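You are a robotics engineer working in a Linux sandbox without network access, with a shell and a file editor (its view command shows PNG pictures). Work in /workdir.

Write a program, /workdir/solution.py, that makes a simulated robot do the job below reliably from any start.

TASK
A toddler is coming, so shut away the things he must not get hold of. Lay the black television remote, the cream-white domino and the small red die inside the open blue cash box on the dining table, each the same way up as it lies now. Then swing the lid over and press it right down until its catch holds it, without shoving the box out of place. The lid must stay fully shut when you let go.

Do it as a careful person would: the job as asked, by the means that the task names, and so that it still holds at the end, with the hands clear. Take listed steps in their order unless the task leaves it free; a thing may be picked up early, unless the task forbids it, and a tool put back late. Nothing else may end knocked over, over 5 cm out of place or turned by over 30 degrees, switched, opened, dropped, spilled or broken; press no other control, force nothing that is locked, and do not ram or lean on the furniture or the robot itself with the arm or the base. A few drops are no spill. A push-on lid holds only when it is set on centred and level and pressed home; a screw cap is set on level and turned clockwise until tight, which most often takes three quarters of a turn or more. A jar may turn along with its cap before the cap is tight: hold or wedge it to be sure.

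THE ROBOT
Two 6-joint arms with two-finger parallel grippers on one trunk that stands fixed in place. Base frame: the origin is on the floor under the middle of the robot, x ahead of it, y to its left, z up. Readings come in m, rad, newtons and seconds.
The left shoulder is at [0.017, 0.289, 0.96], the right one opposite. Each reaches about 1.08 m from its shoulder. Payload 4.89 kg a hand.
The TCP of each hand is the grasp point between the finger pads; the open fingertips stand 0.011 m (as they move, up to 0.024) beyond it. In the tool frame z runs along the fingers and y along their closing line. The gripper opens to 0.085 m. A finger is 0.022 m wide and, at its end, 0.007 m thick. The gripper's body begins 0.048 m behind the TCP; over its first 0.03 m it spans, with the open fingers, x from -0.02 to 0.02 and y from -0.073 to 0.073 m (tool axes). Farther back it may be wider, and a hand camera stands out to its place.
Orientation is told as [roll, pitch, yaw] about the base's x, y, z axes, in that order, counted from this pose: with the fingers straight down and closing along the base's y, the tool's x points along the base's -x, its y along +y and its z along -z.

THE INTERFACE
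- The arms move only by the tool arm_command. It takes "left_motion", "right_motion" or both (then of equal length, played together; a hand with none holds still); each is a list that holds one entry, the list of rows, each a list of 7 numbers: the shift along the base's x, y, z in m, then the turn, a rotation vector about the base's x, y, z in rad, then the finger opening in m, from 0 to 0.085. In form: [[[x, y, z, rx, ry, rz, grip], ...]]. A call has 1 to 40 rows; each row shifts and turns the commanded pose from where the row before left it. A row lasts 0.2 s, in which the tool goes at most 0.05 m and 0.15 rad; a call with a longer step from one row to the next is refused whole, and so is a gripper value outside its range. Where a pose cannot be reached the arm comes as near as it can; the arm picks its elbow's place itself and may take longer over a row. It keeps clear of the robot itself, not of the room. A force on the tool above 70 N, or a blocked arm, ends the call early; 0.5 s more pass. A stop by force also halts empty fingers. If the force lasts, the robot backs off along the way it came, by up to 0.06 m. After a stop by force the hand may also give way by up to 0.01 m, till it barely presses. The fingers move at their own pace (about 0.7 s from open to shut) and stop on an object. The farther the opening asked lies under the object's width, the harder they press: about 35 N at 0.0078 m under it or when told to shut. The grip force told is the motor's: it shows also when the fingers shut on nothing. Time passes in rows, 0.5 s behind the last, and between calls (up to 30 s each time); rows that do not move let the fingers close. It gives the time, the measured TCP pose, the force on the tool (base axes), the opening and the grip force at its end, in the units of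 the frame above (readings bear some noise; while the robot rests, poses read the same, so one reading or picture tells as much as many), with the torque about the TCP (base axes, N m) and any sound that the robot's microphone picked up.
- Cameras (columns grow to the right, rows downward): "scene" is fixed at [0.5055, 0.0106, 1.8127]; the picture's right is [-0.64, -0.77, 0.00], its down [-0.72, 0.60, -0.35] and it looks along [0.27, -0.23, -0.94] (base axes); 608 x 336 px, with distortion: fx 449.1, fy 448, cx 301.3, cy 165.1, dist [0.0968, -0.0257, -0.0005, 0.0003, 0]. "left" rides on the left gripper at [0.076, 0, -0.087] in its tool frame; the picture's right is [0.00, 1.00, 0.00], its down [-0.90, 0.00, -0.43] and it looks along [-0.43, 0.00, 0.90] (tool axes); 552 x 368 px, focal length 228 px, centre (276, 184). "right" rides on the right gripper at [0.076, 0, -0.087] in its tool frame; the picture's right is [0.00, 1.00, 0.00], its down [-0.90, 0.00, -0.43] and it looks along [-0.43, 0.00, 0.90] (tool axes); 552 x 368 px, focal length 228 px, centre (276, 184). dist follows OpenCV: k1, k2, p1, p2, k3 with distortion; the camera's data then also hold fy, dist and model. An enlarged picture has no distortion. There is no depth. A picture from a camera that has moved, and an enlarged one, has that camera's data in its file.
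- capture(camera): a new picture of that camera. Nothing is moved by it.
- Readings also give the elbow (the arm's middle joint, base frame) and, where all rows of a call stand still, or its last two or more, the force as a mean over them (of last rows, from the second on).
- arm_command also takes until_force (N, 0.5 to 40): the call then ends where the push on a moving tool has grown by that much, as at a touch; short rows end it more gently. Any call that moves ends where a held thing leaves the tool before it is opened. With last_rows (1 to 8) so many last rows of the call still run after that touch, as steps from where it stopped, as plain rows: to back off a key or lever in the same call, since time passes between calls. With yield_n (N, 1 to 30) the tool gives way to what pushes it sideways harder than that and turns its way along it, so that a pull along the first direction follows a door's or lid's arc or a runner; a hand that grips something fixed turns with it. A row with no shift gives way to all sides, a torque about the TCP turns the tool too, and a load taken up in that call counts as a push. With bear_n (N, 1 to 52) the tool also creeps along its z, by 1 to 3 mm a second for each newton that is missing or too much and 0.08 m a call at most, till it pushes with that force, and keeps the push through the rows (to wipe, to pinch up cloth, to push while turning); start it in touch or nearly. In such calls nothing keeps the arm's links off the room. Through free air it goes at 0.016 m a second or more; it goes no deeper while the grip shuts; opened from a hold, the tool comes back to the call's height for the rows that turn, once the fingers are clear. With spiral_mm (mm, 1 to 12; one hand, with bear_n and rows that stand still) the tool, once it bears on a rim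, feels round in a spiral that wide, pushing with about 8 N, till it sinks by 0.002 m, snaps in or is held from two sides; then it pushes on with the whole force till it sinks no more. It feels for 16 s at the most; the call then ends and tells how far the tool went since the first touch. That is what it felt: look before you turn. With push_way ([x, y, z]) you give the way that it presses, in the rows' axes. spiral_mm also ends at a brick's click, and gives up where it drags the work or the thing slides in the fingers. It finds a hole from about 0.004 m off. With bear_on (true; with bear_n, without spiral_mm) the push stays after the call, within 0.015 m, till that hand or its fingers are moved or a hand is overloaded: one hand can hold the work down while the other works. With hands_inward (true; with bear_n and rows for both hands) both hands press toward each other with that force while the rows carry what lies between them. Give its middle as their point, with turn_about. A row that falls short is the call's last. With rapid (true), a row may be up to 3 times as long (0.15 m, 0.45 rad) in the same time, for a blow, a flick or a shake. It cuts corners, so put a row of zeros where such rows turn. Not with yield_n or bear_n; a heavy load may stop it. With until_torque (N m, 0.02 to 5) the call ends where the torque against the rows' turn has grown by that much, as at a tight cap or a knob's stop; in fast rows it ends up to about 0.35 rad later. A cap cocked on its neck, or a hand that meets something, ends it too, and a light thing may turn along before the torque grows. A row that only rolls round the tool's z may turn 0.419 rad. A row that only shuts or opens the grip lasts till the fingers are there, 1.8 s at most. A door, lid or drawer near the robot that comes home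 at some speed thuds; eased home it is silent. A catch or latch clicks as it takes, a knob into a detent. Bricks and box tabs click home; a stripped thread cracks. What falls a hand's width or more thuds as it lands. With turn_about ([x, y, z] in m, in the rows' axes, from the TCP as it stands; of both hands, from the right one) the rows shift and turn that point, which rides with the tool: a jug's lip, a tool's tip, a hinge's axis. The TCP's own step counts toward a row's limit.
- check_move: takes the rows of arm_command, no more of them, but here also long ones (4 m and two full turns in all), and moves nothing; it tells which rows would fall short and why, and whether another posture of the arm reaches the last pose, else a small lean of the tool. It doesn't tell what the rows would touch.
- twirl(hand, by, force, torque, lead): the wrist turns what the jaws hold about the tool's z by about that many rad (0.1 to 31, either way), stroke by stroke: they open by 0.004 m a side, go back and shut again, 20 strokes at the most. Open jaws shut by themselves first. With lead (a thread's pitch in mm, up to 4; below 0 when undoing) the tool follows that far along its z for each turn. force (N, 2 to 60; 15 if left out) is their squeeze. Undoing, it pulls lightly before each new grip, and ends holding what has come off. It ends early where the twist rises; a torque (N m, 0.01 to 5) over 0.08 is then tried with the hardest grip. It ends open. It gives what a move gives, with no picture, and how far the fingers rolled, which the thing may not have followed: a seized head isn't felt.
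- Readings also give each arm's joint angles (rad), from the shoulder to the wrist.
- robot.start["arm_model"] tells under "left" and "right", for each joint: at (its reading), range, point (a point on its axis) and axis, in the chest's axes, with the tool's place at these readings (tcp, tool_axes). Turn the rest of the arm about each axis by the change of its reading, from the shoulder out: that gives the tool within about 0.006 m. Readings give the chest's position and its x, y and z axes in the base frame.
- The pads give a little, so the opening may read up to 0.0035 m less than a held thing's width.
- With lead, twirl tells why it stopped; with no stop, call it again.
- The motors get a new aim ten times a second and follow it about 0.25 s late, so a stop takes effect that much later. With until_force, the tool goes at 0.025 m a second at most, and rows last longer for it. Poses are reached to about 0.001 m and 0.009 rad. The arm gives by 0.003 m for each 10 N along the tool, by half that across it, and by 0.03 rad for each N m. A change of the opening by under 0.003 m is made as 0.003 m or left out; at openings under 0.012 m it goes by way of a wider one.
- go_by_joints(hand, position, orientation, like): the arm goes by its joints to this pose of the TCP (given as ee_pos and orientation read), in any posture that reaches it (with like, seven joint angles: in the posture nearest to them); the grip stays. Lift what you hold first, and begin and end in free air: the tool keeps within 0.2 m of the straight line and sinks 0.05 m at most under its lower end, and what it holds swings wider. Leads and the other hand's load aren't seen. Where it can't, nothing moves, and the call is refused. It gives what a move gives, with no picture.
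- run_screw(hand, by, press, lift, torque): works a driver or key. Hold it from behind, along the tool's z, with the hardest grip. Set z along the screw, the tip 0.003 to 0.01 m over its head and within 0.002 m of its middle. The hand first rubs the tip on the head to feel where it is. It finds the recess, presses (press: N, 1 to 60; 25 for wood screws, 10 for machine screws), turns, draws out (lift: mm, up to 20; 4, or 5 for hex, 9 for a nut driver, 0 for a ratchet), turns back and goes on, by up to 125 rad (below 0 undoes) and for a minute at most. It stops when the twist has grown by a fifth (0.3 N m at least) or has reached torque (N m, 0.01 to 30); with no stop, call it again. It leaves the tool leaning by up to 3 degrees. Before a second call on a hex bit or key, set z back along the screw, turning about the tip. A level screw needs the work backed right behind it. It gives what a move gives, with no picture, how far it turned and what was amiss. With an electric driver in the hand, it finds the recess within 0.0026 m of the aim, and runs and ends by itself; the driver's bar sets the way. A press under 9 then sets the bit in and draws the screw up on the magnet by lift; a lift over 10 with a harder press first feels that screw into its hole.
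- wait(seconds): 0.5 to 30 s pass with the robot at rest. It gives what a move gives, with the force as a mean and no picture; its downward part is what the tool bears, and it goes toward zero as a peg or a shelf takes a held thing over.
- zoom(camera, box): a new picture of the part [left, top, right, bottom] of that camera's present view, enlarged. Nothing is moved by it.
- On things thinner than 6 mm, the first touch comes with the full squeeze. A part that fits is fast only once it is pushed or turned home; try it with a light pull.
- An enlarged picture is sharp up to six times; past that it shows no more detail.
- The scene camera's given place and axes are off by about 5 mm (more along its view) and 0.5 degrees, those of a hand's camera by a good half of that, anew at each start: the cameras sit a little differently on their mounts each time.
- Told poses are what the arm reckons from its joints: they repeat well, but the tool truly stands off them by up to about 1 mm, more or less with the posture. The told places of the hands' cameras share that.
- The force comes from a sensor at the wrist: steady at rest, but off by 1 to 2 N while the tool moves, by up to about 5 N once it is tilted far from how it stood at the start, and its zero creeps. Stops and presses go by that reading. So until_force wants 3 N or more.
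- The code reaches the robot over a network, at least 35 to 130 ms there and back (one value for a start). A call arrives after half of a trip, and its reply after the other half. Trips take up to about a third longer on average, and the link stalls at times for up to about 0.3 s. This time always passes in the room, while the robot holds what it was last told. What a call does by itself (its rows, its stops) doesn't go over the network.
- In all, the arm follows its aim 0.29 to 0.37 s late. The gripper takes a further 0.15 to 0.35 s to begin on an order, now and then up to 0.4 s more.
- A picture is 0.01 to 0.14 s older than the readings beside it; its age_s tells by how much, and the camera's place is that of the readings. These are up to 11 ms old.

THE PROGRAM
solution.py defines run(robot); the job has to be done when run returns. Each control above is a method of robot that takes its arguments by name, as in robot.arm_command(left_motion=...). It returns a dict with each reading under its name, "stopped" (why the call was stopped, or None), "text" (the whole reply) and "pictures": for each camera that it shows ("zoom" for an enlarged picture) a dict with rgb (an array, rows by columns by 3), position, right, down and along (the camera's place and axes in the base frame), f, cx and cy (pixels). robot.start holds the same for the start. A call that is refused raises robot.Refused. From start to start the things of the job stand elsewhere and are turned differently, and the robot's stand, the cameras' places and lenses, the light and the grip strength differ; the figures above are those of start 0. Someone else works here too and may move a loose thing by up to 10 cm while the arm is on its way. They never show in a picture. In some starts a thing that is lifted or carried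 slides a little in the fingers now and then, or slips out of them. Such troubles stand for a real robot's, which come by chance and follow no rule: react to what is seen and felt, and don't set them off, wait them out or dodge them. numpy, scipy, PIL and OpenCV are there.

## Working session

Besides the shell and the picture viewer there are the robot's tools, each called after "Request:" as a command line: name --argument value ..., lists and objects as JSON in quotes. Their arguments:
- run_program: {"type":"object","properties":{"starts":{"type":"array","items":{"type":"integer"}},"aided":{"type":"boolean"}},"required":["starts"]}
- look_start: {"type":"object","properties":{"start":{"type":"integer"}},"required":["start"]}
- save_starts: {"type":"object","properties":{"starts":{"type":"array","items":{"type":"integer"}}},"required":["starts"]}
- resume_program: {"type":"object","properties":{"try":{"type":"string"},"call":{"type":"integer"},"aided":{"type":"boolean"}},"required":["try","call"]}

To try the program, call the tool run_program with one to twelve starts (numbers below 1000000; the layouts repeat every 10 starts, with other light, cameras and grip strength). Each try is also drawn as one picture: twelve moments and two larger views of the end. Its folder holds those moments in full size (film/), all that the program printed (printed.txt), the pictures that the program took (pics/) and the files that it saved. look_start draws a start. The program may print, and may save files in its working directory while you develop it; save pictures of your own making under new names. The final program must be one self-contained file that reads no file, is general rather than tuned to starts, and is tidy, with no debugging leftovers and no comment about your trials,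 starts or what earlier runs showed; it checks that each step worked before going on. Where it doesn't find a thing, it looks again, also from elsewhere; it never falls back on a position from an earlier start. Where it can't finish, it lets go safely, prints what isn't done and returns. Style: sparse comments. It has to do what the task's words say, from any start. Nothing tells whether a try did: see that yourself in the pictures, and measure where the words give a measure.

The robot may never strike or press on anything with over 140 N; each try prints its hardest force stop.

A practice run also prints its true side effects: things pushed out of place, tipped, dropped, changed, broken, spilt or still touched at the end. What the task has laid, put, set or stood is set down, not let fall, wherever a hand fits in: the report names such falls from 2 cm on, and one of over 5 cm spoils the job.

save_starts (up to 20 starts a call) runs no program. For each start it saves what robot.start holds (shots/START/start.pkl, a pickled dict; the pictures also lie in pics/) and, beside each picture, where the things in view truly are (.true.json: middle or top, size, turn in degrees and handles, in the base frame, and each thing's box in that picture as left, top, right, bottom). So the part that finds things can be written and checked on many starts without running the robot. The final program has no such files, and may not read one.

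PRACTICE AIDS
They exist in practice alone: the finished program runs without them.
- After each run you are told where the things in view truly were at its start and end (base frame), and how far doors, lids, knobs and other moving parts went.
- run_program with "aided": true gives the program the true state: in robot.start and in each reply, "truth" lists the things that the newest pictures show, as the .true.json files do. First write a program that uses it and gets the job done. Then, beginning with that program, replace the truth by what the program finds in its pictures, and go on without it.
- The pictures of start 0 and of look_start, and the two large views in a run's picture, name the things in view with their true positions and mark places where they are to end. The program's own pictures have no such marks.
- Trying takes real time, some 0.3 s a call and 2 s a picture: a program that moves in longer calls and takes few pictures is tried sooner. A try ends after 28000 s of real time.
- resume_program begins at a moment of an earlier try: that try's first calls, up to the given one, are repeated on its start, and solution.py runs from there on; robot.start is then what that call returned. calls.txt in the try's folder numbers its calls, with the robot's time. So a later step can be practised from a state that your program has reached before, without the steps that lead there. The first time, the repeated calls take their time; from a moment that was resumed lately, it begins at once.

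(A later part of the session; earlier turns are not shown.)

```bash
cd /workdir && cat src/b_plan.py
```

```text
# ---------------------------------------------------------------- planning

def shortfall(clearance, wanted):
    return np.maximum(1 - clearance / wanted, 0) ** 2


def line(start, end, step=0.015):
    count = int(np.ceil(max(np.linalg.norm((end - start)[:3]), 0.15 * np.linalg.norm((end - start)[3:])) / step))
    return np.linspace(start, end, max(count, 1) + 1)


@dataclass
class Grasp:
    """The tool's place and axes in the frame of the thing that it holds."""
    thing: Thing
    place: np.ndarray
    axes: np.ndarray
    width: float = 0.0
    opening: float = 0.0
    gap: float = 0.0
    cost: float = 0.0
    skew: float = 0.0
    kind: tuple = ()
    way: np.ndarray = None
    turned: "Grasp" = None

    def tool(self, lies):
        """The tool's poses for poses of the thing."""
        axes = axes_of(lies) @ DOWN
        return pose_of(lies[..., :3] + axes @ self.place, axes @ self.axes)

    def lie(self, pose):
        """The thing's pose for a pose of the tool."""
        axes = axes_of(pose) @ self.axes.T
        return pose_of(pose[:3] - axes @ self.place, axes @ DOWN)

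    def holding(self, foot, yaw):
        axes = about(2, yaw)
        return pose_of(foot + axes @ self.place, axes @ self.axes)

    def balls(self, arm, opening):
        """Balls that cover the hand and what it holds."""
        load = self.thing.balls() if self.thing else np.zeros((0, 4))
        load = np.c_[(load[:, :3] - self.place) @ self.axes, load[:, 3], np.ones(len(load))]
        return np.r_[hand_balls(opening, arm.camera), load]


EMPTY = Grasp(None, np.zeros(3), DOWN)


def arches(arm, world, start, goal):
    """First guesses at a path's vias: up and back toward the shoulder."""
    for share, rise, back, lean in product((0.1, 0.3), (0.0, 0.1, 0.15, 0.3), (0.0, 0.08, 0.16, 0.22), (0.0, 0.4)):
        vias = start + np.outer([share, 1 - share], goal - start)
        outward = unit((vias[:, :3] - arm.base) * [1, 1, 0])
        vias[:, 2] = np.maximum(vias[:, 2], world.table + rise)
        vias[:, :3] -= back * outward
        vias[:, 3:5] += lean * np.cross(outward, UP)[:, :2]
        yield vias


def detours(arm, box, start, goal, carry):
    """First guesses for a load: low, round the near end of the box."""
    side = box.near_end(arm)
    for gap, lean, swing in product((0.045, 0.065), (0.0, 0.3), np.radians(np.arange(-180, 180, 15))):
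        vias = start + np.outer([0, 0.2, 0.8, 1], goal - start)
        local = box.to_local(vias[:, :3])
        local[:, 0], local[1:3, 2] = side * (BOX_HALF[0] + gap), carry
        vias[:, :3], vias[:, 3:5] = box.to_room(local), side * lean * box.axes[:2, 1]
        vias[:, 5] = (start[5] + goal[5]) / 2 + swing
        yield vias


def find_path(arm, world, pose, goal, grasp, opening):
    """Stops, as poses of what is held, that lead clear of everything; a load stays level, low and over the table."""
    balls, solids = grasp.balls(arm, opening), world.solids(grasp.thing)
    ends, end_strain = arm.judge(np.array([pose, goal]), balls, solids, world.table)
    start, goal = grasp.lie(pose), grasp.lie(goal)
    yaws = arm.posture(grasp.tool(line(start, goal)))[2]
    goal[5] += yaws[-1] - np.unwrap(yaws)[-1]

    @lru_cache(None)
    def rate_leg(leg):
        lies = line(*np.reshape(leg, (2, 6)))
        clearance, strain = arm.judge(grasp.tool(lies), balls, solids, world.table)
        dislike = 1 + 7 * shortfall(clearance, 0.03)
        if grasp.thing:
            height, inland = np.maximum(lies[:, 2] - world.table, 0), np.maximum(world.inland(lies[:, :3]), -0.01)
            dislike += 20 * np.abs(height - grasp.thing.carry) + 100 * np.maximum(height - OVER_RIM - 0.01, 0)
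            dislike += 5 * (lies[:, 3:5] ** 2).sum(1) + 20 * np.exp(-inland / (0.012 + 0.4 * height))
        change = lies[-1] - lies[0]
        cost = dislike.mean() * (np.linalg.norm(change[:3]) + 0.08 * np.linalg.norm(change[3:]))
        # Close to an end that is tight itself, the path may be as tight.
        apart = np.linalg.norm(lies[:, None, :3] - [start[:3], goal[:3]], axis=-1)
        excused = (ends - 0.002 + 0.15 * apart).min(1)
        cost += 150 * (strain.max() + max((np.minimum(excused, 0.02) - clearance).max(), 0))
        return cost, clearance[clearance < excused].min(initial=1), strain.max()

    def legs(vias):
        stops = np.array([start, *vias, goal])
        return np.array([rate_leg(tuple(leg)) for leg in np.c_[stops[:-1], stops[1:]]]).T

    def rate(vias):
        return legs(vias)[0].sum() + 0.03 * len(vias)

    def rank(vias, wanted=0.01):
        _, clearance, strain = legs(vias)
        return clearance.min() < wanted or strain.max() > end_strain.max() + 0.004, rate(vias)

    def improve(vias, tries, key):
        for _ in range(tries if len(vias) else 0):
            first = random.integers(len(vias))
            other = vias.copy()
            other[first:first + random.choice([1, 1, 2, 3])] += (
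                spread * random.normal(size=6) * (random.random(6) < 0.4) * random.uniform(0.05, 1.2))
            vias = min(vias, other, key=key)
        return vias

    vias, random, spread = np.zeros((0, 6)), np.random.default_rng(), np.array([0.03, 0.03, 0.025, 0.12, 0.12, 0.4])
    if rank(vias, 0.025)[0]:
        seeds, tries = sorted(arches(arm, world, start, goal), key=rate)[:4], 130
        if grasp.thing:
            seeds[2:], tries = sorted(detours(arm, world.box, start, goal, grasp.thing.carry), key=rate)[:6], 500
        vias = improve(min((improve(seed, tries, rate) for seed in seeds), key=rank), 4 * tries, rank)
        for _ in range(len(vias)):
            vias = min([vias, *(np.delete(vias, k, axis=0) for k in range(len(vias)))], key=rank)
    if rank(vias)[0]:
        raise Trouble("no free path")
    return np.array([start, *vias, goal])


def way_out(arm, world, pose, balls, solids):
    """Cost and direction of the best straight way between this pose and the free air."""
    backward = -axes_of(pose)[:, 2]
    ways = unit(np.array([backward + UP, UP, backward, backward - 0.5 * world.box.axes[:, 1]]))
    poses = shifted(pose, ways[:, None] * np.linspace(0, APPROACH, 4)[:, None]).reshape(-1, 6)
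    clearance, strain = np.reshape(arm.judge(poses, balls, solids, world.support(pose[:3]), touching=True), (2, 4, 4))
    costs = 2 * shortfall(clearance, 0.025).mean(1) + 8 * shortfall(clearance.min(1), 0.02) + 0.02 * np.arange(4)
    costs += NEVER * ((strain.max(1) > 0) | (clearance.min(1) < 0.002))
    return costs.min(), ways[costs.argmin()]


def side_grasps(thing, awkward=False):
    """Pads flat on two opposite sides and the tool tilted about the closing line; awkward ones get at cramped things."""
    height = thing.size[2]
    gap = min(height / 5, 0.004)
    across, back = np.meshgrid(np.linspace(-PAD_HALF, PAD_HALF, 23), np.linspace(0, 0.03, 31))
    for quarter, tilt, share, slack, skew in product(
            (0, 2) if thing.long else range(4),
            np.radians(np.arange(-60, 61, 7.5) if awkward else np.arange(-45, 46, 5)),
            (0, -0.5, 0.5, -1, 1) if thing.long else (0, -1, 1) if awkward else (0,), (0.018, 0.01),
            np.radians([0, -22, 22, 40] if awkward and thing.name == "die" else [0])):
        width, slide = thing.size[1 - quarter % 2], share * min(thing.size[quarter % 2] / 4, 0.03)
        heading, leaning = about(2, quarter * np.pi / 2), about(1, tilt) @ DOWN
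        pad = np.c_[across.ravel(), 0 * back.ravel(), tip_reach(width) - back.ravel()] @ leaning.T
        rise = gap - pad[:, 2].min()
        place = [slide - pad[pad[:, 2] + rise < height, 0].mean(), 0, rise]
        opening = width * (np.cos(skew) + abs(np.sin(skew))) + slack
        cost = 1.2 * (tilt ** 2 + abs(share)) + 0.7 * (slack < 0.012) + 2 * abs(skew)
        yield Grasp(thing, heading @ place, heading @ leaning, width, opening, gap, cost, skew, (width, tilt, share))


def turning_grasps(thing, face):
    """Grasps that can turn the thing by a quarter so that this face comes up, or, from underneath, becomes face 4."""
    height, gap, quarter = thing.size[2], 0.002, about(2, -np.pi / 2) @ about(1, -np.pi / 2)
    sides = [face] if face < 5 else range(1, 5) if thing.name == "die" else (2, 4)
    for side, tilt, flip in product(sides, np.radians([30, 45, 60]), (0, np.pi)):
        length, width = thing.size[1 - side % 2], thing.size[side % 2]
        heading, axes = about(2, (side - 1) * np.pi / 2), about(1, tilt) @ about(2, flip) @ DOWN
        tip = np.array([PAD_HALF * np.cos(tilt) + gap - length / 2, 0, PAD_HALF * np.sin(tilt) + gap])
        place = tip - axes[:, 2] * tip_reach(width)
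        turned = Grasp(replace(thing, size=(width, height, length)),
                       UP * length / 2 + quarter @ (place - UP * height / 2), quarter @ axes, width)
        cost = 2 * (tilt - np.pi / 4) ** 2 + 0.5 * (axes[2, 0] < 0)
        yield Grasp(thing, heading @ place, heading @ axes, width, width + 0.018, gap, cost, turned=turned)


def usable(arm, world, grasps):
    """Those of the grasps that can be made where the thing lies, the best first."""
    rated = []
    for grasp in grasps:
        pose = grasp.holding(grasp.thing.foot, grasp.thing.yaw + grasp.skew)
        if arm.posture(pose[None])[1][0] == 0:
            cost, way = way_out(arm, world, pose, grasp.balls(arm, grasp.opening), world.solids(grasp.thing))
            rated.append(replace(grasp, way=way, cost=grasp.cost + cost + 0.04 * pose[5] ** 2))
    return sorted((grasp for grasp in rated if grasp.cost < NEVER), key=lambda grasp: grasp.cost)


def room_round(thing, feet, yaws, solids):
    """How far the thing would be from the nearest solid in each of these places."""
    balls = thing.balls()
    points = feet[:, None] + balls[:, :3] @ about(2, yaws).transpose(0, 2, 1)
    return np.min([(solid.distance(points) - balls[:, 3]).min(1) for solid in solids], axis=0)


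def rate_laying(arm, world, grasp, feet, yaws, wanted):
    """What it costs the hand to let go of the thing, or to take it, in each of these places."""
    poses = grasp.holding(feet, yaws)
    above, costs = shifted(poses, UP * OVER_RIM), np.full(len(poses), NEVER)
    near = np.flatnonzero(arm.posture(poses)[1] + arm.posture(above)[1] == 0)
    if len(near):
        balls, solids = hand_balls(grasp.width + RELEASE, arm.camera), world.solids(grasp.thing)
        low, high = (arm.judge(p[near], balls, solids, feet[0, 2], touching=True)[0] for p in (poses, above))
        clearance = np.minimum(low, high - 0.004)
        costs[near] = 6 * shortfall(clearance, wanted) + 1000 * np.maximum(0.002 - clearance, 0)
    return costs + 0.04 * poses[:, 5] ** 2


def find_slot(arm, world, grasp):
    """The best place in the box for what this grasp holds, as cost and the thing as it would lie there."""
    box, thing, random = world.box, grasp.thing, np.random.default_rng(0)
    xs = np.arange(-0.02, 0.021, 0.005) if thing.long else np.arange(-0.1, 0.101, 0.015)
    yaws = np.radians([0, 180] if thing.long else np.arange(0, 360, 15))
    spots = np.stack(np.meshgrid(xs, np.arange(-0.06, 0.061, 0.008), yaws), axis=-1).reshape(-1, 3)
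    for scale in (1.0, 0.6, 0.3, 0.0):
        feet, yaws = box.to_room(np.c_[spots[:, :2], np.full(len(spots), FLOOR)]), spots[:, 2] + box.yaw
        room = room_round(thing, feet, yaws, world.solids(thing))
        costs = 4 * shortfall(room, 0.018) + 1000 * np.maximum(0.003 - room, 0)
        # The remote goes lengthwise toward the hinge, which leaves the others a strip along the front.
        if thing.long or not world.stowed("remote"):
            costs += 40 * np.maximum(spots[:, 1] + 0.01 if thing.long else 0.035 - spots[:, 1], 0)
        free = costs < 6
        costs[free] += rate_laying(arm, world, grasp, feet[free], yaws[free], 0.016)
        costs[~free] = NEVER
        best = costs.argmin()
        spots = np.repeat(spots[costs.argsort()[:6]], 30, axis=0)
        spots[1:] += scale * random.normal(size=spots[1:].shape) * [0.005, 0.003, 0.1 * (not thing.long)]
    return costs[best] if costs[best] < 9 else NEVER, replace(thing, foot=feet[best], yaw=yaws[best])


def find_clearing(arm, world, grasp, sequels=()):
    """Like find_slot, but for an open place on the table from which one of the sequels can take the thing again."""
    thing, feet = grasp.thing, (world.box.foot + flat_grid(0.42, 0.03)).reshape(-1, 3)
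    column = feet[:, None] + np.outer([0.03, 0.08, 0.14, 0.2], UP)
    space = np.min([solid.distance(column).min(1) for solid in world.solids(thing)], axis=0) - thing.size[0] / 2
    costs = 4 * shortfall(space, 0.14) + 6 * shortfall(world.inland(feet) - thing.size[0] / 2, 0.1)
    costs += 2 * np.linalg.norm(feet - thing.foot, axis=1) + 10 * np.maximum(np.linalg.norm(feet - arm.base, axis=1) - 0.9, 0)
    chosen = np.repeat(costs.argsort()[:20], 24)
    feet, yaws = feet[chosen], np.tile(np.radians(np.arange(0, 360, 15)), 20)
    costs = costs[chosen] + rate_laying(arm, world, grasp, feet, yaws, 0.025) + 0.1 * np.abs(wrap(yaws - thing.yaw))
    if sequels:
        costs += np.min([sequel.cost + rate_laying(arm, world, sequel, feet, yaws, 0.03) for sequel in sequels], axis=0)
    best = costs.argmin()
    return costs[best] if costs[best] < 12 else NEVER, replace(thing, foot=feet[best], yaw=yaws[best])


@dataclass
class Move:
    cost: float = NEVER
    grasp: Grasp = None
    goal: Thing = None


def best_move(grasps, find_place, tries=12):
    """The cheapest pair of one of the grasps, which come the best first, and the place that it finds."""
    best, kinds = Move(), set()
    for grasp in grasps:
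        if grasp.cost >= best.cost or len(kinds) == tries:
            break
        if (grasp.kind or id(grasp)) not in kinds:
            kinds.add(grasp.kind or id(grasp))
            cost, goal = find_place(grasp)
            best = min(best, Move(grasp.cost + cost, grasp, goal), key=lambda move: move.cost)
    return best


def plan_direct(arm, world, thing):
    return best_move(usable(arm, world, side_grasps(thing)), lambda grasp: find_slot(arm, world, grasp), 100)


def plan_stowing(arm, world, thing):
    """The move into the box or, where the thing lies cramped, one into the open."""
    direct = plan_direct(arm, world, thing)
    if direct.cost > 5:
        aside = best_move(usable(arm, world, side_grasps(thing, True)), lambda grasp: find_clearing(arm, world, grasp))
        if aside.grasp and max(aside.grasp.cost, plan_direct(arm, world, aside.goal).cost) < direct.cost - 1.5:
            return aside
    return direct


def plan_turning(arm, world, thing, face):
    """The move that turns this face of the die or the domino toward the top, or one to where that can be done."""
    turning = list(turning_grasps(thing, face))
    move = best_move(usable(arm, world, turning), lambda grasp: find_clearing(
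        arm, world, grasp.turned, list(turning_grasps(grasp.turned.thing, 4)) if face == 5 else ()))
    if move.grasp and move.grasp.cost < 4:
        return move
    grasps = usable(arm, world, side_grasps(thing)) or usable(arm, world, side_grasps(thing, True))
    return best_move(grasps, lambda grasp: find_clearing(arm, world, grasp, turning), 4)


def fingertip_pose(point, heading, lean, flip):
    """The pose that puts the lowest edge of the shut fingertips on the point, pointing down and along the heading."""
    axes = about(2, heading) @ about(1, -lean) @ about(2, flip) @ DOWN
    tips = np.array([[x, 0, tip_reach(0)] for x in (-PAD_HALF, PAD_HALF)]) @ axes.T
    return pose_of(point - tips[tips[:, 2].argmin()], axes)


def choose_fingertip(arm, world, points, shift, solids):
    """A free pose, or None, for bearing on one of the points from above and moving on by the shift."""
    poses = np.array([fingertip_pose(*choice) for choice in product(
        points, np.radians(np.arange(0, 360, 15)), np.radians([10, 20, 30, 40, 50]), (0, np.pi))])
    backward = unit(0.3 * UP - axes_of(poses)[:, :, 2]) * 0.05
    moves = [0 * backward + shift * k / 3 for k in range(4)] + [backward, backward + shift]
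    judged = [arm.judge(shifted(poses, move), hand_balls(0, arm.camera), solids, world.table, touching=True)
              for move in moves]
    clearance, strain = np.min([j[0] for j in judged], axis=0), np.max([j[1] for j in judged], axis=0)
    costs = 5 * shortfall(clearance, 0.03) + (poses[:, 3:5] ** 2).sum(1) + 0.05 * poses[:, 5] ** 2
    costs[(strain > 0) | (clearance < 0.003)] = np.inf
    best = costs.argmin()
    return (poses[best], backward[best]) if costs[best] < np.inf else None


def choose_slide(arm, world, thing, cost_now):
    """Fingertip pose, way back and shift that draw a cramped thing into the open, or None if that gains little."""
    solids = world.solids(thing)
    options = []
    for heading, distance in product(np.radians(np.arange(0, 360, 22.5)), (0.04, 0.07, 0.1)):
        shift = about(2, heading) @ [distance, 0, 0]
        feet = thing.foot + np.outer(np.linspace(0, 1, 12), shift)
        room = room_round(thing, feet, np.full(len(feet), thing.yaw), solids)
        if room.min() >= min(0.01, room[0] - 0.001) and world.inland(feet[-1]) > 0.02 + thing.size[0] / 2:
            column = feet[-1] + np.outer([0.03, 0.08, 0.14, 0.2], UP)
            space = min(0.11, *(solid.distance(column).min() for solid in solids))
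            beyond = max(np.linalg.norm((feet[-1] - arm.base)[:2]) - 0.88, 0)
            options.append((0.15 * distance + beyond - space, shift))
    # On the remote the fingertip must stay off the row of keys.
    spots = [(x, y) for x in (-0.0165, 0.0165) for y in (-0.015, 0.015)] if thing.long else [(0, 0)]
    points = [thing.foot + about(2, thing.yaw) @ [x, y, thing.size[2]] for x, y in spots]
    for _, shift in sorted(options, key=lambda option: option[0])[:5]:
        if plan_direct(arm, world, replace(thing, foot=thing.foot + shift)).cost < cost_now - 1.5:
            fingertip = choose_fingertip(arm, world, points, shift, solids)
            if fingertip:
                return (*fingertip, shift)
    return None


def lid_swing(box, along, pitch, last_roll, flip):
    """Poses and openings that keep the lid's edge between the fingers until it is nearly down."""
    poses, openings = [], []

    def add(angle, depth, shift=(0, 0, 0)):
        roll = np.interp(angle, np.radians([15, 85]), [last_roll, 0])
        skew = roll + angle - np.pi / 2
        opening = np.clip((LID_THICK + 0.022 * abs(np.sin(skew))) / np.cos(skew) + 0.018, 0.048, WIDE)
        frame = about(0, -roll)
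        edge = HINGE + about(0, angle) @ [along, LID_LENGTH, 0]
        tip = tip_reach(opening)
        deepest = tip * np.cos(pitch) + PAD_HALF * abs(np.sin(pitch))
        slack = np.interp(angle, np.radians([50, 90]), [0, 0.007])
        place = edge + frame @ [tip * np.sin(pitch), slack - opening / 2, deepest - depth] + shift
        poses.append(pose_of(box.to_room(place), box.axes @ frame @ about(1, pitch) @ about(2, flip) @ DOWN))
        openings.append(opening)

    last_depth = 0.016
    last_angle = np.arcsin((last_depth * np.cos(last_roll) + 0.007 * np.sin(last_roll) + 0.005) / LID_LENGTH)
    add(box.lid, -0.04)
    for angle in np.linspace(box.lid, last_angle, 36):
        add(angle, np.interp(angle, [last_angle, 0.4], [last_depth, 0.022]))
    for shift in np.linspace(0.003, 0.024, 8):
        add(last_angle, last_depth, (0, shift, 0))
    add(last_angle, last_depth, (0, 0.035, 0.07))
    return np.array(poses), np.array(openings)


def choose_lid_swing(arm, world):
    box = world.box
    side = box.near_end(arm)
    solids = world.surroundings() + [thing.solid() for thing in world.things.values()]
    best_cost, best = np.inf, None
    for along in (0.08, 0.095):
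        for pitch in np.radians([10, 20, 30, 40]):
            for last_roll in np.radians([32, 40]):
                for flip in (0, np.pi):
                    poses, openings = lid_swing(box, side * along, side * pitch, last_roll, flip)
                    clearance, strain = arm.judge(poses, hand_balls(WIDE, arm.camera), solids, world.table)
                    cost = 5 * shortfall(clearance.min(), 0.025) + pitch ** 2 - 2 * last_roll + 5 * along
                    if strain.max() == 0 and clearance.min() > 0.005 and cost < best_cost:
                        best_cost, best = cost, (poses, openings)
    if best is None:
        raise Trouble("the lid is out of reach")
    return best


def choose_view(arm, world, target, eye, opening):
    """A free pose, or None, whose camera looks at the target from as near to the eye as can be."""
    grid = np.stack(np.meshgrid(*[np.linspace(-0.12, 0.12, 7)] * 2, [-0.04, 0, 0.04]), axis=-1).reshape(-1, 3)
    eyes = eye + grid
    along = unit(target - eyes)
    right = unit(np.cross((target - eye) * [1, 1, 0], along))
    axes = np.stack([right, np.cross(along, right), along], axis=-1) @ about(0, 0.1) @ arm.camera_axes.T
    poses = pose_of(eyes - axes @ arm.camera, axes)
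    clearance, strain = arm.judge(poses, hand_balls(opening, arm.camera), world.solids(), world.table)
    costs = np.linalg.norm(grid, axis=1) + ((strain > 0) | (clearance < 0.03))
    return poses[costs.argmin()] if costs.min() < 1 else None


def sight_lines(arm, world, thing):
    """Places from which the thing is in plain sight: a steep one, then slanting ones, those on the robot's side first."""
    toward = unit((arm.base - thing.foot) * [1, 1, 0])
    headings = about(2, thing.yaw + np.radians(np.arange(0, 360, 45)))[:, :, 0]
    headings = headings[np.argsort(-headings @ toward - 0.7 * (np.arange(8) % 2))]
    offsets = [0.08 * toward + 0.27 * UP, *(0.19 * (headings + UP)), *(0.1 * headings[:3] + 0.27 * UP)]
    for offset in offsets:
        ray = thing.foot + UP * thing.size[2] + np.outer(np.linspace(0.02, 1, 50), offset)
        if min(solid.distance(ray).min() for solid in world.solids(thing)) > 0.004:
            yield thing.foot + offset
```

```bash
cd /workdir && cat src/a_geom.py; cat src/dev3.py src/dev5.py
```

```text
"""Shut the remote, the domino and the die away in the cash box."""
from contextlib import suppress
from dataclasses import dataclass, replace
from functools import lru_cache
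from itertools import product

import cv2
import numpy as np
from scipy.optimize import minimize
from scipy.spatial.transform import Rotation

SIZES = {"remote": (0.18, 0.046, 0.018), "domino": (0.048, 0.024, 0.009), "die": (0.016, 0.016, 0.016)}

# The cash box in its own frame: origin under its middle, x along the hinge, y toward the lock.
BOX_HALF = np.array([0.125, 0.084])
INNER_HALF = np.array([0.1215, 0.0805])
RIM, FLOOR = 0.053, 0.004
HINGE = np.array([0.0, -0.086, 0.054])
LID_LENGTH, LID_THICK = 0.170, 0.028
LID_OPEN = np.radians(105)

BOWL_RADIUS, BOWL_MIDDLE = 0.13, 0.088
CHAIR_NEAR, CHAIR_FAR, CHAIR_RISE = 0.04, 0.12, 0.105
TABLE_REACH = 0.5

DOWN = np.diag([-1.0, 1.0, -1.0])
UP = np.array([0.0, 0.0, 1.0])
FACES = np.array([[0, 0, 1], [1, 0, 0], [0, 1, 0], [-1, 0, 0], [0, -1, 0], [0, 0, -1]])
PAD_HALF = 0.011
WIDE = 0.085
LINK_RADII = np.repeat([0.052, 0.058, 0.064], [5, 1, 8])
APPROACH, HOVER, OVER_RIM = 0.075, 0.028, 0.074
SQUEEZE, RELEASE = 0.012, 0.008
STIFFNESS = 1600
NEVER = 1000.0


class Trouble(Exception):
    """A step did not go as planned."""


# ---------------------------------------------------------------- geometry

def turn(vector):
    return Rotation.from_rotvec(vector).as_matrix()


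def about(axis, angle):
    return turn(np.multiply.outer(angle, np.eye(3)[axis]))


def wrap(angle, period=2 * np.pi):
    return (angle + period / 2) % period - period / 2


def unit(vector):
    return vector / (np.linalg.norm(vector, axis=-1, keepdims=True) + 1e-12)


def axes_of(pose):
    """Tool axes of poses given as x, y, z, lean about x, lean about y, yaw."""
    pose = np.asarray(pose, float)
    return turn(pose[..., 3:] * [1, 1, 0]) @ about(2, pose[..., 5]) @ DOWN


def pose_of(place, axes):
    along = axes[..., 2]
    lean = unit(np.cross(-UP, along)) * np.arccos(np.clip(-along[..., 2:], -1, 1))
    flat = turn(-lean) @ axes @ DOWN
    yaw = np.arctan2(flat[..., 1:2, 0], flat[..., 0:1, 0])
    return np.concatenate([place, lean[..., :2], yaw], axis=-1)


def shifted(pose, shift):
    shift = np.asarray(shift, float)
    return pose + np.concatenate([shift, np.zeros_like(shift)], axis=-1)


def flat_grid(radius, step):
    span = np.arange(-round(radius / step), round(radius / step) + 1) * step
    return np.stack(np.meshgrid(span, span, [0]), axis=-1)[:, :, 0]


def corners(low, high):
    return np.array([[x, y, z] for z in (low[2], high[2])
                     for x, y in ((low[0], low[1]), (high[0], low[1]), (high[0], high[1]), (low[0], high[1]))])


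@dataclass
class Solid:
    middle: np.ndarray
    axes: np.ndarray
    half: np.ndarray
    radius: float = 0.0

    def distance(self, points):
        x, y, z = np.abs(self.axes.T @ (points - self.middle).reshape(-1, 3).T) - self.half[:, None]
        outside = np.sqrt(np.maximum(x, 0) ** 2 + np.maximum(y, 0) ** 2 + np.maximum(z, 0) ** 2)
        inside = np.minimum(np.maximum(np.maximum(x, y), z), 0)
        return (outside + inside - self.radius).reshape(points.shape[:-1])


def block(origin, axes, low, high):
    low, high = np.array(low, float), np.array(high, float)
    return Solid(origin + axes @ (low + high) / 2, axes, (high - low) / 2)


@dataclass
class Thing:
    name: str
    foot: np.ndarray
    yaw: float
    size: tuple

    def solid(self):
        length, width, height = self.size
        return block(self.foot, about(2, self.yaw), (-length / 2, -width / 2, 0), (length / 2, width / 2, height))

    @property
    def long(self):
        return self.size[0] > WIDE

    @property
    def on_edge(self):
        return self.size[2] > self.size[1]

    @property
    def period(self):
        return np.pi if self.size[0] > self.size[1] else np.pi / 2

    @property
    def carry(self):
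        """How high it is carried over the table."""
        return 0.028 if self.long else 0.015

    def balls(self):
        """Balls (x, y, z, radius) that fill the thing, in its own frame."""
        radius = min(self.size) / 2 * (0.5 if self.name == "die" else 1.0)
        spans = [np.linspace(-s / 2 + radius, s / 2 - radius, int(np.ceil((s - 2 * radius) / 0.016 - 1e-6)) + 1)
                 for s in self.size]
        middles = np.stack(np.meshgrid(*spans), axis=-1).reshape(-1, 3) + UP * self.size[2] / 2
        return np.c_[middles, np.full(len(middles), radius * 1.2)]


@dataclass
class Box:
    foot: np.ndarray
    yaw: float
    lid: float = LID_OPEN

    @property
    def axes(self):
        return about(2, self.yaw)

    def to_room(self, local):
        return self.foot + np.asarray(local, float) @ self.axes.T

    def to_local(self, points):
        return (points - self.foot) @ self.axes

    def near_end(self, arm):
        return np.sign(self.to_local(arm.base)[0])

    def covers(self, points):
        return np.all(np.abs(self.to_local(points)[..., :2]) < BOX_HALF, axis=-1)

    def walls(self):
        (x, y), (inner_x, inner_y) = BOX_HALF, INNER_HALF
        spans = [((-x, -y), (x, -inner_y)), ((-x, inner_y), (x, y)), ((-x, -y), (-inner_x, y)), ((inner_x, -y), (x, y))]
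        return [block(self.foot, self.axes, (*low, 0), (*high, RIM)) for low, high in spans]

    def lid_solids(self):
        hinge, axes = self.to_room(HINGE), self.axes @ about(0, self.lid)
        return [block(hinge, axes, (-BOX_HALF[0], 0, 0), (BOX_HALF[0], LID_LENGTH + 0.005, LID_THICK)),
                block(hinge, axes, (-0.058, 0.078, 0), (0.058, 0.094, LID_THICK + 0.017))]


class World:
    """What is known of the table and of all that stands on and around it."""

    def __init__(self, box):
        self.box = box
        self.things = {}
        self.edge = None
        self.chair_gap = (0.0, 0.0)
        self.bowl = None

    @property
    def table(self):
        return self.box.foot[2]

    def support(self, points):
        return self.table + FLOOR * self.box.covers(points)

    def stowed(self, name):
        return name in self.things and self.box.covers(self.things[name].foot)

    def inland(self, points):
        """How far points lie inside the table's near edge."""
        direction, offset = self.edge
        return points @ direction - offset

    def surroundings(self):
        solids = []
        if self.bowl is not None:
            solids.append(Solid(self.bowl + UP * BOWL_MIDDLE, np.eye(3), np.zeros(3), BOWL_RADIUS))
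        if self.edge is not None:
            direction, offset = self.edge
            axes = np.c_[direction, np.cross(UP, direction), UP]
            solids += [block(direction * offset, axes, (-CHAIR_FAR, low, 0), (-CHAIR_NEAR, high, self.table + CHAIR_RISE))
                       for low, high in ((-2, self.chair_gap[0]), (self.chair_gap[1], 2))]
        return solids

    def solids(self, without=None):
        things = [thing.solid() for thing in self.things.values() if not without or thing.name != without.name]
        return self.box.walls() + self.box.lid_solids() + self.surroundings() + things


# ---------------------------------------------------------------- the arm's shape and reach

def tip_reach(opening):
    """How far the fingertips stand beyond the TCP."""
    return np.sqrt(0.0575 ** 2 - (opening / 2 - 0.0057) ** 2) - 0.033


def hand_balls(opening, camera):
    """Balls (x, y, z, radius, may touch the floor) that cover the gripper and its camera, in the tool frame."""
    tip, face = tip_reach(opening), opening / 2
    swing = 0.57 - np.arcsin((face - 0.0057) / 0.0575)
    crank = (0.0306 + 0.0318 * np.cos(swing), -0.0835 + 0.0318 * np.sin(swing))
    root, knuckle = (face + 0.007, tip - 0.045), (face + 0.0255, tip - 0.051)
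    bars = [((face + 0.0035, tip - 0.003), (face + 0.0035, tip - 0.003), 1, 0.0035, 0.012),
            ((face + 0.0065, tip - 0.012), (face + 0.0065, tip - 0.034), 3, 0.0065, 0.012),
            (root, knuckle, 2, 0.008, 0.015), (knuckle, crank, 5, 0.007, 0.013),
            (root, (0.0132, -0.0775), 4, 0.007, 0.0195)]
    balls = [(sx * (half - radius), sy * y, z, radius) for start, end, count, radius, half in bars
             for y, z in np.linspace(start, end, count) for sx in (-1, 1) for sy in (-1, 1)]
    balls += [(0, 0, -0.068, 0.021), (0, 0.024, -0.085, 0.021), (0, -0.024, -0.085, 0.021)]
    balls += [(0.026 * np.cos(a), 0.026 * np.sin(a), -0.111, 0.014) for a in np.arange(8) * np.pi / 4]
    balls += [(0, 0, z, 0.041) for z in np.arange(-0.135, -0.22, -0.025)]
    balls += [(-0.042, y, z, 0.0155) for y in (-0.008, 0.008) for z in (-0.091, -0.109)]
    balls += [(camera[0] + 0.006, camera[1] + y, camera[2] - 0.011, 0.02) for y in (-0.012, 0.012)]
    balls = np.array(balls + [(0.05, 0, -0.118, 0.012)])
    return np.c_[balls, balls[:, 2] > tip - 0.036]


class Arm:
    """Link places and joint margins of one arm, for many poses at once."""

    def __init__(self, start, hand):
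        model = start["arm_model"][hand]
        points, tcp = np.array(model["point"]), np.array(model["tcp"])
        across, along = np.array(model["axis"][1]), np.array(model["tool_axes"])[:, 2]
        flat = points - np.outer(points @ across, across)
        self.base = points[0] + start["chest position"]
        self.upper, self.fore = np.linalg.norm(flat[3] - flat[1]), np.linalg.norm(flat[4] - flat[3])
        self.hand_length = abs((tcp - points[5]) @ along)
        wrist = tcp - unit(tcp - points[6]) * self.hand_length
        self.wrist_length = np.linalg.norm(wrist - points[5])
        self.offset = (wrist - points[0]) @ across
        axes = Rotation.from_euler("xyz", start[hand + "_orientation"]).as_matrix() @ DOWN
        view = start["pictures"][hand]
        self.camera = (view["position"] - np.array(start[hand + "_ee_pos"])) @ axes
        self.camera_axes = axes.T @ np.c_[view["right"], view["down"], view["along"]]

    def posture(self, poses):
        """For each pose: middles of balls along wrist and forearm, how far it overstrains the arm, and its yaw
        counted the way that the last joint can turn."""
        axes = axes_of(poses)
        along = axes[:, :, 2]
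        wrist = poses[:, :3] - self.hand_length * along
        x, y = (wrist - self.base)[:, :2].T
        bearing = np.arctan2(y, x) - np.arcsin(np.clip(self.offset / np.hypot(x, y), -1, 1))
        outward = np.c_[np.cos(bearing), np.sin(bearing), 0 * x]
        across = np.cross(UP, outward)
        link = unit(np.cross(along, across))
        knee = wrist - self.wrist_length * link
        reach, rise = ((knee - self.base) * outward).sum(1), knee[:, 2] - self.base[2]
        span = np.hypot(reach, rise)
        cosine = (self.upper ** 2 + span ** 2 - self.fore ** 2) / (2 * self.upper * span)
        slope = (np.arctan2(rise, reach) + np.arccos(np.clip(cosine, -1, 1)))[:, None]
        elbow = self.base + self.upper * (outward * np.cos(slope) + UP * np.sin(slope))
        cuff = knee - self.offset * across
        roll = np.arctan2((axes[:, :, 1] * link).sum(1), (axes[:, :, 1] * np.cross(link, along)).sum(1))
        strain = np.maximum(span - (self.upper + self.fore - 0.01), 0) + np.maximum(0.35 - span, 0)
        strain += 0.1 * (np.maximum(np.abs(roll) - 2.85, 0) + np.maximum(np.abs((along * across).sum(1)) - 0.85, 0))
        links = [wrist, (wrist + knee) / 2, knee - 0.018 * link, *np.linspace(knee, cuff, 5)[1:],
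                 *np.linspace(cuff, elbow, 15)[1:8]]
        return np.stack(links, axis=1), strain, bearing - roll + wrap(poses[:, 5] - bearing + roll)

    def unwound(self, poses):
        poses = np.array(poses, float)
        poses[..., 5] = self.posture(poses.reshape(-1, 6))[2].reshape(poses.shape[:-1])
        return poses

    def judge(self, poses, balls, solids, floor, touching=False):
        """Clearance and strain of each pose. Fingertips and load may come near the floor and, with touching, meet it."""
        links, strain, _ = self.posture(poses)
        points = np.concatenate([poses[:, None, :3] + balls[:, :3] @ axes_of(poses).transpose(0, 2, 1), links], axis=1)
        radii = np.r_[balls[:, 3], LINK_RADII]
        gaps, low = points[..., 2] - floor - radii, np.flatnonzero(balls[:, 4])
        gaps[:, low] = 1.0 if touching else 2 * gaps[:, low]
        for solid in solids:
            gaps = np.minimum(gaps, solid.distance(points) - radii)
        return gaps.min(1), strain


# development only
import pickle, time, traceback
_run = run
def run(robot):
    LOG, TEXTS, EV = [], [], []
    class Spy:
        def __init__(s, r): s.r = r; s.start = r.start; s.Refused = r.Refused; s.last = r.start
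        def __getattr__(s, n):
            f = getattr(s.r, n)
            def g(**k):
                x = f(**k); TEXTS.append('### %d %s %s\n%s' % (len(TEXTS) + 1, n, {a: b for a, b in k.items() if 'motion' not in a}, x['text']))
                if n in ('capture', 'zoom'):
                    fn = [fr.name for fr in traceback.extract_stack()]
                    tag = [t for t in ('survey', 'read_die', 'wrong_face', 'confirm', 'check_box', 'lid_stands', 'begin') if t in fn]
                    LOG.append(dict(tag='_'.join(tag), call=len(TEXTS), pic=x['pictures']['zoom' if n == 'zoom' else k['camera']], width=s.last['right_grip_width'], truth=x.get('truth')))
                else: s.last = x
                return x
            return g
    spy = Spy(robot)
    def note(*a): EV.append('%3d %5.0f ' % (len(TEXTS), spy.last['clock']) + ' '.join(str(x) for x in a))
    np.set_printoptions(suppress=True, precision=4, linewidth=200)
    def wrapm(name, before=None, after=None):
        f = getattr(Job, name)
        def g(s, *a):
            if before: note(name, before(s, *a))
            r = f(s, *a)
            if after: note(name, '->', after(s, r))
            return r
        setattr(Job, name, g)
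    T = lambda t: t and '%s %s %.0f' % (t.name, t.foot, np.degrees(t.yaw))
    wrapm('survey', None, lambda s, r: '%s %.3f lid %.1f bowl %s | %s %s' % (s.world.box.foot, s.world.box.yaw, np.degrees(s.world.box.lid), s.world.bowl, [T(t) for t in s.world.things.values()], s.way_up))
    wrapm('confirm', None, lambda s, r: T(r))
    wrapm('read_die', None, lambda s, r: r)
    wrapm('wrong_face', None, lambda s, r: r)
    wrapm('take', lambda s, g: '%s w%.3f o%.3f cost %.1f skew %.1f turn %s pose %s' % (T(g.thing), g.width, g.opening, g.cost, g.skew, bool(g.turned), g.holding(g.thing.foot, g.thing.yaw)), lambda s, r: s.hand.width)
    wrapm('lay', lambda s, g: T(g), lambda s, r: '')
    wrapm('slide', lambda s, t, p, b, sh: '%s %s' % (T(t), sh))
    wrapm('check_box', None, lambda s, r: [T(t) for t in s.world.things.values()])
    wrapm('recover', lambda s, t: '%s pose %s width %.4f' % (t, s.hand.pose, s.hand.width))
    wrapm('lid_stands', None, lambda s, r: r)
    wrapm('press_lid', None, lambda s, r: r)
    feel = Hand.feel
    def feel2(s, goal, *a):
        r = feel(s, goal, *a)
        if r: note('   touch', (s.pose - goal)[:3] * 1000, a, s.read('ft_force'))
        return r
    Hand.feel = feel2
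    try: _run(spy)
    finally:
        for t in TEXTS:
            for l in t.split('\n'):
                if 'leant' in l or 'heard' in l: EV.append(t.split('\n')[0][:20] + l)
                if 'leant' in l: print(t.split('\n')[0][:20], l)
        print('calls', len(TEXTS), 'clock', spy.last['clock'])
        pickle.dump(LOG, open('log.pkl', 'wb')); open('texts.txt', 'w').write('\n'.join(TEXTS)); open('events.txt', 'w').write('\n'.join(EV) + '\n')


# development only: forced mishaps, chosen by the environment file
import os
_lay, _wrong = Job.lay, Job.wrong_face
MODE = MODE_HERE
state = dict(n=0)
def lay(self, goal):
    hand = self.hand
    if self.world.box.covers(goal.foot) and (MODE, goal.name) in (("drop", "die"), ("drop", "domino"), ("drop", "remote")) and goal.name not in state:
        state[goal.name] = 1
        pose = self.held.holding(goal.foot, goal.yaw)
        self.travel(shifted(pose, UP * OVER_RIM))
        hand.grip(hand.width + 0.012); hand.grip(self.held.width - SQUEEZE)
        raise Trouble("forced drop")
    return _lay(self, goal)
def wrong_face(self, name):
    if MODE == "flip" and name == "domino" and state["n"] == 0:
        state["n"] = 1
        return 5
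    return _wrong(self, name)
_begin = Job.begin
def begin(self):
    _begin(self)
    if MODE == "flip": self.shaken.add("domino")
Job.lay, Job.wrong_face, Job.begin = lay, wrong_face, begin
```

```bash
cd /workdir && grep -v -E "touch|confirm" runs/014_start8/events.txt | cut -c1-230 | head -90; ls runs
```

```text
 16    41 read_die -> 1
 16    41 survey -> [ 0.8796 -0.0799  0.788 ] 6.284 lid 104.6 bowl [ 1.1116 -0.3119  0.788 ] | ['remote [ 0.9074 -0.3995  0.788 ] -80', 'domino [ 0.7849 -0.3543  0.788 ] -78', 'die [ 0.6998 -0.3514  0.788 ] 26'] {'remote': True, '
 16    41 take remote [ 0.9074 -0.3995  0.788 ] -80 w0.046 o0.064 cost 1.1 skew 0.0 turn False pose [ 0.9111 -0.4203  0.816   0.5158  0.0902  1.7439]
 25    62 recover stopped in row 4 (right hand): the held thing left the tool; the commanded pose is now the measured one pose [ 0.9137 -0.4282  0.8435  0.5128  0.0977  1.7469] width 0.0343
 40    96 survey -> [ 0.8804 -0.08    0.7878] 6.281 lid 104.9 bowl [ 1.1044 -0.32    0.7878] | ['remote [ 0.9104 -0.4073  0.7878] -79', 'domino [ 0.7849 -0.3545  0.7878] -78', 'die [ 0.6997 -0.3511  0.7878] 28'] {'remote': True, '
 42   104 wrong_face -> 0
 42   104 take remote [ 0.9104 -0.4073  0.7878] -79 w0.046 o0.064 cost 1.1 skew 0.0 turn False pose [ 0.9146 -0.4279  0.8158  0.5133  0.1035  1.7697]
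 51   125 take -> 0.046
 51   125 lay remote [ 0.8662 -0.0865  0.7918] 540
 61   163 lay -> 
 63   166 check_box -> ['domino [ 0.7849 -0.3545  0.7878] -78', 'die [ 0.6997 -0.3511  0.7878] 28', 'remote [ 0.8644 -0.0864  0.7918] 539']
 63   166 wrong_face -> 5
 63   166 take domino [ 0.7849 -0.3545  0.7878] -78 w0.048 o0.066 cost 0.8 skew 0.0 turn True pose [ 0.7748 -0.3566  0.8139  0.1052 -0.5129  0.2022]
 74   187 take -> 0.048
 74   187 lay domino [ 0.8204 -0.47    0.7878] 195
 82   217 lay -> 
 82   217 wrong_face -> 4
 82   217 take domino [ 0.8204 -0.47    0.7878] 195 w0.048 o0.066 cost 0.7 skew 0.0 turn True pose [ 0.8158 -0.4528  0.8139 -0.5058 -0.1355 -1.309 ]
 89   234 take -> 0.048
 89   234 lay domino [ 0.8204 -0.47    0.7878] 195
 95   248 lay -> 
121   324 wrong_face -> 5
121   324 take domino [ 0.8204 -0.47    0.7878] 195 w0.048 o0.066 cost 0.6 skew 0.0 turn True pose [ 0.824  -0.4837  0.81    1.0115  0.271  -1.309 ]
130   343 take -> 0.048
130   343 lay domino [ 0.8204 -0.47    0.7878] 120
138   374 lay -> 
138   374 wrong_face -> 4
138   374 take domino [ 0.8204 -0.47    0.7878] 120 w0.048 o0.066 cost 0.9 skew 0.0 turn True pose [ 0.8358 -0.4611  0.8139 -0.2618  0.4534 -2.618 ]
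146   398 take -> 0.048
146   398 lay domino [ 0.8204 -0.47    0.7878] 195
153   426 lay -> 
155   432 wrong_face -> 0
155   432 take domino [ 0.8204 -0.47    0.7878] 195 w0.048 o0.066 cost 0.1 skew 0.0 turn False pose [ 0.8199 -0.4681  0.8127 -0.1686 -0.0452 -1.309 ]
164   452 take -> 0.048
164   452 lay domino [ 0.8317 -0.0354  0.7918] 540
165   466 recover stopped in row 10 (right hand): the held thing left the tool; the commanded pose is now the measured one pose [ 0.76   -0.3602  0.8412 -0.0974 -0.2299 -0.8888] width 0.0363
181   500 survey -> [ 0.8802 -0.0799  0.7883] -0.001 lid 104.8 bowl [ 1.1042 -0.3119  0.7883] | ['remote [ 0.8649 -0.0867  0.7923] 539', 'domino [ 0.7929 -0.4153  0.7883] 30', 'die [ 0.7    -0.3511  0.7883] 28'] {'remote': True, '
181   500 take die [ 0.7    -0.3511  0.7883] 28 w0.016 o0.034 cost 0.0 skew 0.0 turn False pose [ 0.7024 -0.3498  0.8175 -0.0811  0.1546  0.4831]
185   512 recover the die is not where it was pose [ 0.7053 -0.3499  0.8449 -0.081   0.1551  0.481 ] width 0.0343
200   543 survey -> [ 0.8803 -0.0799  0.7881] -0.001 lid 104.8 bowl [ 1.1043 -0.3199  0.7881] | ['remote [ 0.865  -0.0868  0.7921] 540', 'domino [ 0.7928 -0.4149  0.7881] 29', 'die [ 0.6983 -0.445   0.7881] 17'] {'remote': True, '
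200   543 take die [ 0.6983 -0.445   0.7881] 17 w0.016 o0.034 cost 0.2 skew 0.0 turn False pose [ 0.7009 -0.4442  0.8173 -0.0512  0.1669  0.2975]
209   563 take -> 0.016
209   563 lay die [ 0.8192 -0.038   0.7921] 90
212   583 recover stopped in row 9 (right hand): the held thing left the tool; the commanded pose is now the measured one pose [ 0.7104 -0.2365  0.8339 -0.1209 -0.3779  1.1938] width 0.0035
228   618 survey -> [ 0.8802 -0.0801  0.788 ] -0.000 lid 104.8 bowl [ 1.1042 -0.3201  0.788 ] | ['remote [ 0.8648 -0.0868  0.792 ] 540', 'domino [ 0.7925 -0.4147  0.788 ] 29', 'die [ 0.7392 -0.2871  0.788 ] 28'] {'remote': True, '
230   625 read_die -> 0
230   625 wrong_face -> 0
230   625 take die [ 0.7387 -0.2873  0.788 ] 32 w0.016 o0.034 cost 0.1 skew 0.0 turn False pose [ 0.7364 -0.2888  0.8172  0.0932 -0.1476  0.5633]
239   641 take -> 0.016
239   641 lay die [ 0.8196 -0.0382  0.792 ] 271
247   674 lay -> 
249   679 check_box -> ['domino [ 0.7925 -0.4147  0.788 ] 29', 'remote [ 0.8647 -0.0861  0.792 ] 539', 'die [ 0.8205 -0.0379  0.792 ] 271']
253   687 wrong_face -> 0
253   687 take domino [ 0.7925 -0.4147  0.788 ] 29 w0.048 o0.066 cost 0.8 skew 0.0 turn False pose [ 0.7961 -0.4212  0.8128  0.6874  0.3799 -1.066 ]
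262   707 take -> 0.048
262   707 lay domino [ 0.8296 -0.1362  0.792 ] 180
263   721 recover stopped in row 9 (right hand): the held thing left the tool; the commanded pose is now the measured one pose [ 0.7963 -0.4278  0.8285  0.5527  0.5454 -0.737 ] width 0.0359
278   753 survey -> [ 0.8802 -0.08    0.7881] 0.000 lid 104.8 bowl [ 1.1042 -0.32    0.7881] | ['remote [ 0.865  -0.087   0.7921] 540', 'domino [ 0.7952 -0.4275  0.7881] 29', 'die [ 0.8209 -0.0386  0.7921] 275'] {'remote': True, '
280   761 wrong_face -> 0
280   761 take domino [ 0.7952 -0.4275  0.7881] 29 w0.048 o0.066 cost 0.8 skew 0.0 turn False pose [ 0.7987 -0.434   0.8128  0.6889  0.3771 -1.07  ]
289   780 take -> 0.048
289   780 lay domino [ 0.8297 -0.1366  0.7921] 180
292   804 recover stopped in row 11 (right hand): the held thing left the tool; the commanded pose is now the measured one pose [ 0.6917 -0.2583  0.8321 -0.6879 -0.3642  1.5557] width 0.0363
308   841 survey -> [ 0.8801 -0.0801  0.7881] -0.001 lid 104.8 bowl [ 1.1041 -0.3121  0.7881] | ['remote [ 0.8652 -0.0873  0.7921] 540', 'domino [ 0.7257 -0.31    0.7881] 11', 'die [ 0.8209 -0.0385  0.7921] 273'] {'remote': True, 
310   849 wrong_face -> 0
310   849 take domino [ 0.7257 -0.31    0.7881] 11 w0.048 o0.066 cost 0.8 skew 0.0 turn False pose [ 0.7271 -0.3173  0.8129  0.7719  0.1452 -1.3849]
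319   870 take -> 0.048
319   870 lay domino [ 0.829  -0.1372  0.7921] 180
322   893 recover stopped in row 10 (right hand): the held thing left the tool; the commanded pose is now the measured one pose [ 0.7052 -0.262   0.8368 -0.3498 -0.5193  1.6675] width 0.0359
338   931 survey -> [ 0.8803 -0.0801  0.7879] -0.002 lid 104.8 bowl [ 1.1043 -0.3201  0.7879] | ['remote [ 0.8649 -0.0872  0.7919] 540', 'domino [ 0.7379 -0.2808  0.7879] -10', 'die [ 0.8207 -0.0387  0.7919] 279'] {'remote': True,
340   938 wrong_face -> 0
340   938 take domino [ 0.7379 -0.2808  0.7879] -10 w0.048 o0.066 cost 0.9 skew 0.0 turn False pose [ 0.7367 -0.2882  0.8127  0.7743 -0.1313 -1.7388]
349   960 take -> 0.048
349   960 lay domino [ 0.8296 -0.1372  0.7919] 180
350   975 recover stopped in row 16 (right hand): the held thing left the tool; the commanded pose is now the measured one pose [ 0.7371 -0.3026  0.8297  0.7723  0.3817 -0.8729] width 0.0363
366  1012 survey -> [ 0.8802 -0.0801  0.7879] 6.282 lid 104.8 bowl [ 1.1042 -0.3121  0.7879] | ['remote [ 0.8652 -0.0868  0.7919] 539', 'domino [ 0.7381 -0.2919  0.7879] 18', 'die [ 0.8211 -0.0391  0.7919] 273'] {'remote': True, '
368  1019 wrong_face -> 0
368  1019 take domino [ 0.7381 -0.2919  0.7879] 18 w0.048 o0.066 cost 0.8 skew 0.0 turn False pose [ 0.7404 -0.299   0.8127  0.7481  0.2391 -1.2614]
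377  1039 take -> 0.048
377  1039 lay domino [ 0.8288 -0.1371  0.7919] 539
378  1055 recover stopped in row 21 (right hand): the held thing left the tool; the commanded pose is now the measured one pose [ 0.7679 -0.3522  0.8313  0.0191  0.7175  0.283 ] width 0.0363
394  1088 survey -> [ 0.8804 -0.0802  0.7879] -0.002 lid 104.9 bowl [ 1.1044 -0.3202  0.7879] | ['remote [ 0.865  -0.0873  0.7919] 540', 'domino [ 0.7595 -0.3343  0.7879] 78', 'die [ 0.8214 -0.039   0.7919] 269'] {'remote': True, 
396  1096 wrong_face -> 0
396  1096 take domino [ 0.7595 -0.3343  0.7879] 78 w0.048 o0.066 cost 0.6 skew 0.0 turn False pose [ 0.7657 -0.3356  0.8132  0.1419  0.6836 -0.2046]
405  1113 take -> 0.048
405  1113 lay domino [ 0.8265 -0.1346  0.7919] 181
415  1152 lay -> 
417  1160 check_box -> ['remote [ 0.8646 -0.0864  0.7919] 539', 'domino [ 0.826  -0.1332  0.7919] 180', 'die [ 0.8204 -0.0383  0.7919] 267']
419  1165 lid_stands -> True
426  1191 lid_stands -> False
002_start1
003_start1
004_start1
005_start1
006_start2
007_start2
008_start20
008_start21
008_start23
008_start24
008_start25
009_start26
009_start27
009_start28
009_start29
009_start30
009_start31
009_start32
009_start33
009_start34
009_start35
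010_start36
010_start37
010_start38
010_start39
010_start40
010_start41
010_start42
010_start43
010_start44
010_start45
010_start46
010_start47
011_start50
011_start52
012_start51
012_start53
012_start54
012_start55
012_start56
012_start57
012_start58
012_start59
012_start60
012_start61
012_start62
012_start63
013_start54
014_start4
014_start8
```

```bash
cd /workdir && for d in runs/0{08,09,10,11,12,13,14}_*; do if [ -f $d/events.txt ]; then n=$(grep -c "left the tool" $d/events.txt); t=$(grep -c " lay [a-z]" $d/events.txt); echo "$d slips=$n lays=$t"; elif [ -f $d/printed.txt ]; then echo "$d $(grep -c 'left the tool' $d/printed.txt) (printed)"; fi; done
```

```text
runs/008_start20 0 (printed)
runs/008_start21 0 (printed)
runs/008_start23 0 (printed)
runs/008_start24 2 (printed)
runs/008_start25 0 (printed)
runs/009_start26 0 (printed)
runs/009_start27 0 (printed)
runs/009_start28 0 (printed)
runs/009_start29 1 (printed)
runs/009_start30 1 (printed)
runs/009_start31 0 (printed)
runs/009_start32 1 (printed)
runs/009_start33 0 (printed)
runs/009_start34 0 (printed)
runs/009_start35 0 (printed)
runs/010_start36 0 (printed)
runs/010_start37 0 (printed)
runs/010_start38 0 (printed)
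runs/010_start39 0 (printed)
runs/010_start40 0 (printed)
runs/010_start41 0 (printed)
runs/010_start42 0 (printed)
runs/010_start43 0 (printed)
runs/010_start44 0 (printed)
runs/010_start45 0 (printed)
runs/010_start46 0 (printed)
runs/010_start47 0 (printed)
runs/011_start50 slips=2 lays=7
runs/011_start52 slips=0 lays=3
runs/012_start51 slips=0 lays=5
runs/012_start53 slips=0 lays=3
runs/012_start54 slips=1 lays=10
runs/012_start55 slips=0 lays=3
runs/012_start56 slips=0 lays=4
runs/012_start57 slips=0 lays=4
runs/012_start58 slips=0 lays=3
runs/012_start59 slips=0 lays=4
runs/012_start60 slips=0 lays=4
runs/012_start61 slips=0 lays=5
runs/012_start62 slips=1 lays=6
runs/012_start63 slips=1 lays=4
runs/013_start54 0 (printed)
runs/014_start4 slips=0 lays=7
runs/014_start8 slips=8 lays=14
```

```bash
cd /workdir && for d in runs/012_*; do echo == $d; grep -B3 "left the tool" $d/events.txt | grep -v touch | cut -c1-220; done 2>/dev/null | head -70; sed -n 1,200p src/c_vision.py | head -5
```

```text
== runs/012_start51
== runs/012_start53
== runs/012_start54
 83   189 take -> 0.016
 83   189 lay die [ 0.8117 -0.0809  0.7931] -1
 85   198 recover stopped in row 6 (right hand): the held thing left the tool; the commanded pose is now the measured one pose [ 0.7084 -0.1926  0.8596 -0.0016 -0.117  -0.3608] width 0.0043
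== runs/012_start55
== runs/012_start56
== runs/012_start57
== runs/012_start58
== runs/012_start59
== runs/012_start60
== runs/012_start61
== runs/012_start62
 90   222 take -> 0.016
 90   222 lay die [ 0.81   -0.0815  0.793 ] 182
 91   230 recover stopped in row 25 (right hand): the held thing left the tool; the commanded pose is now the measured one pose [ 0.77   -0.3501  0.8492  0.0337 -0.0134  0.3093] width 0.0048
== runs/012_start63
 47   119 take -> 0.048
 47   119 lay domino [0.8256 0.0151 0.7938] 369
 48   126 recover stopped in row 22 (right hand): the held thing left the tool; the commanded pose is now the measured one pose [ 0.7208 -0.3107  0.846  -0.0259 -0.0205 -0.84  ] width 0.0360


# ---------------------------------------------------------------- seeing

def blur(image, sigma):
```

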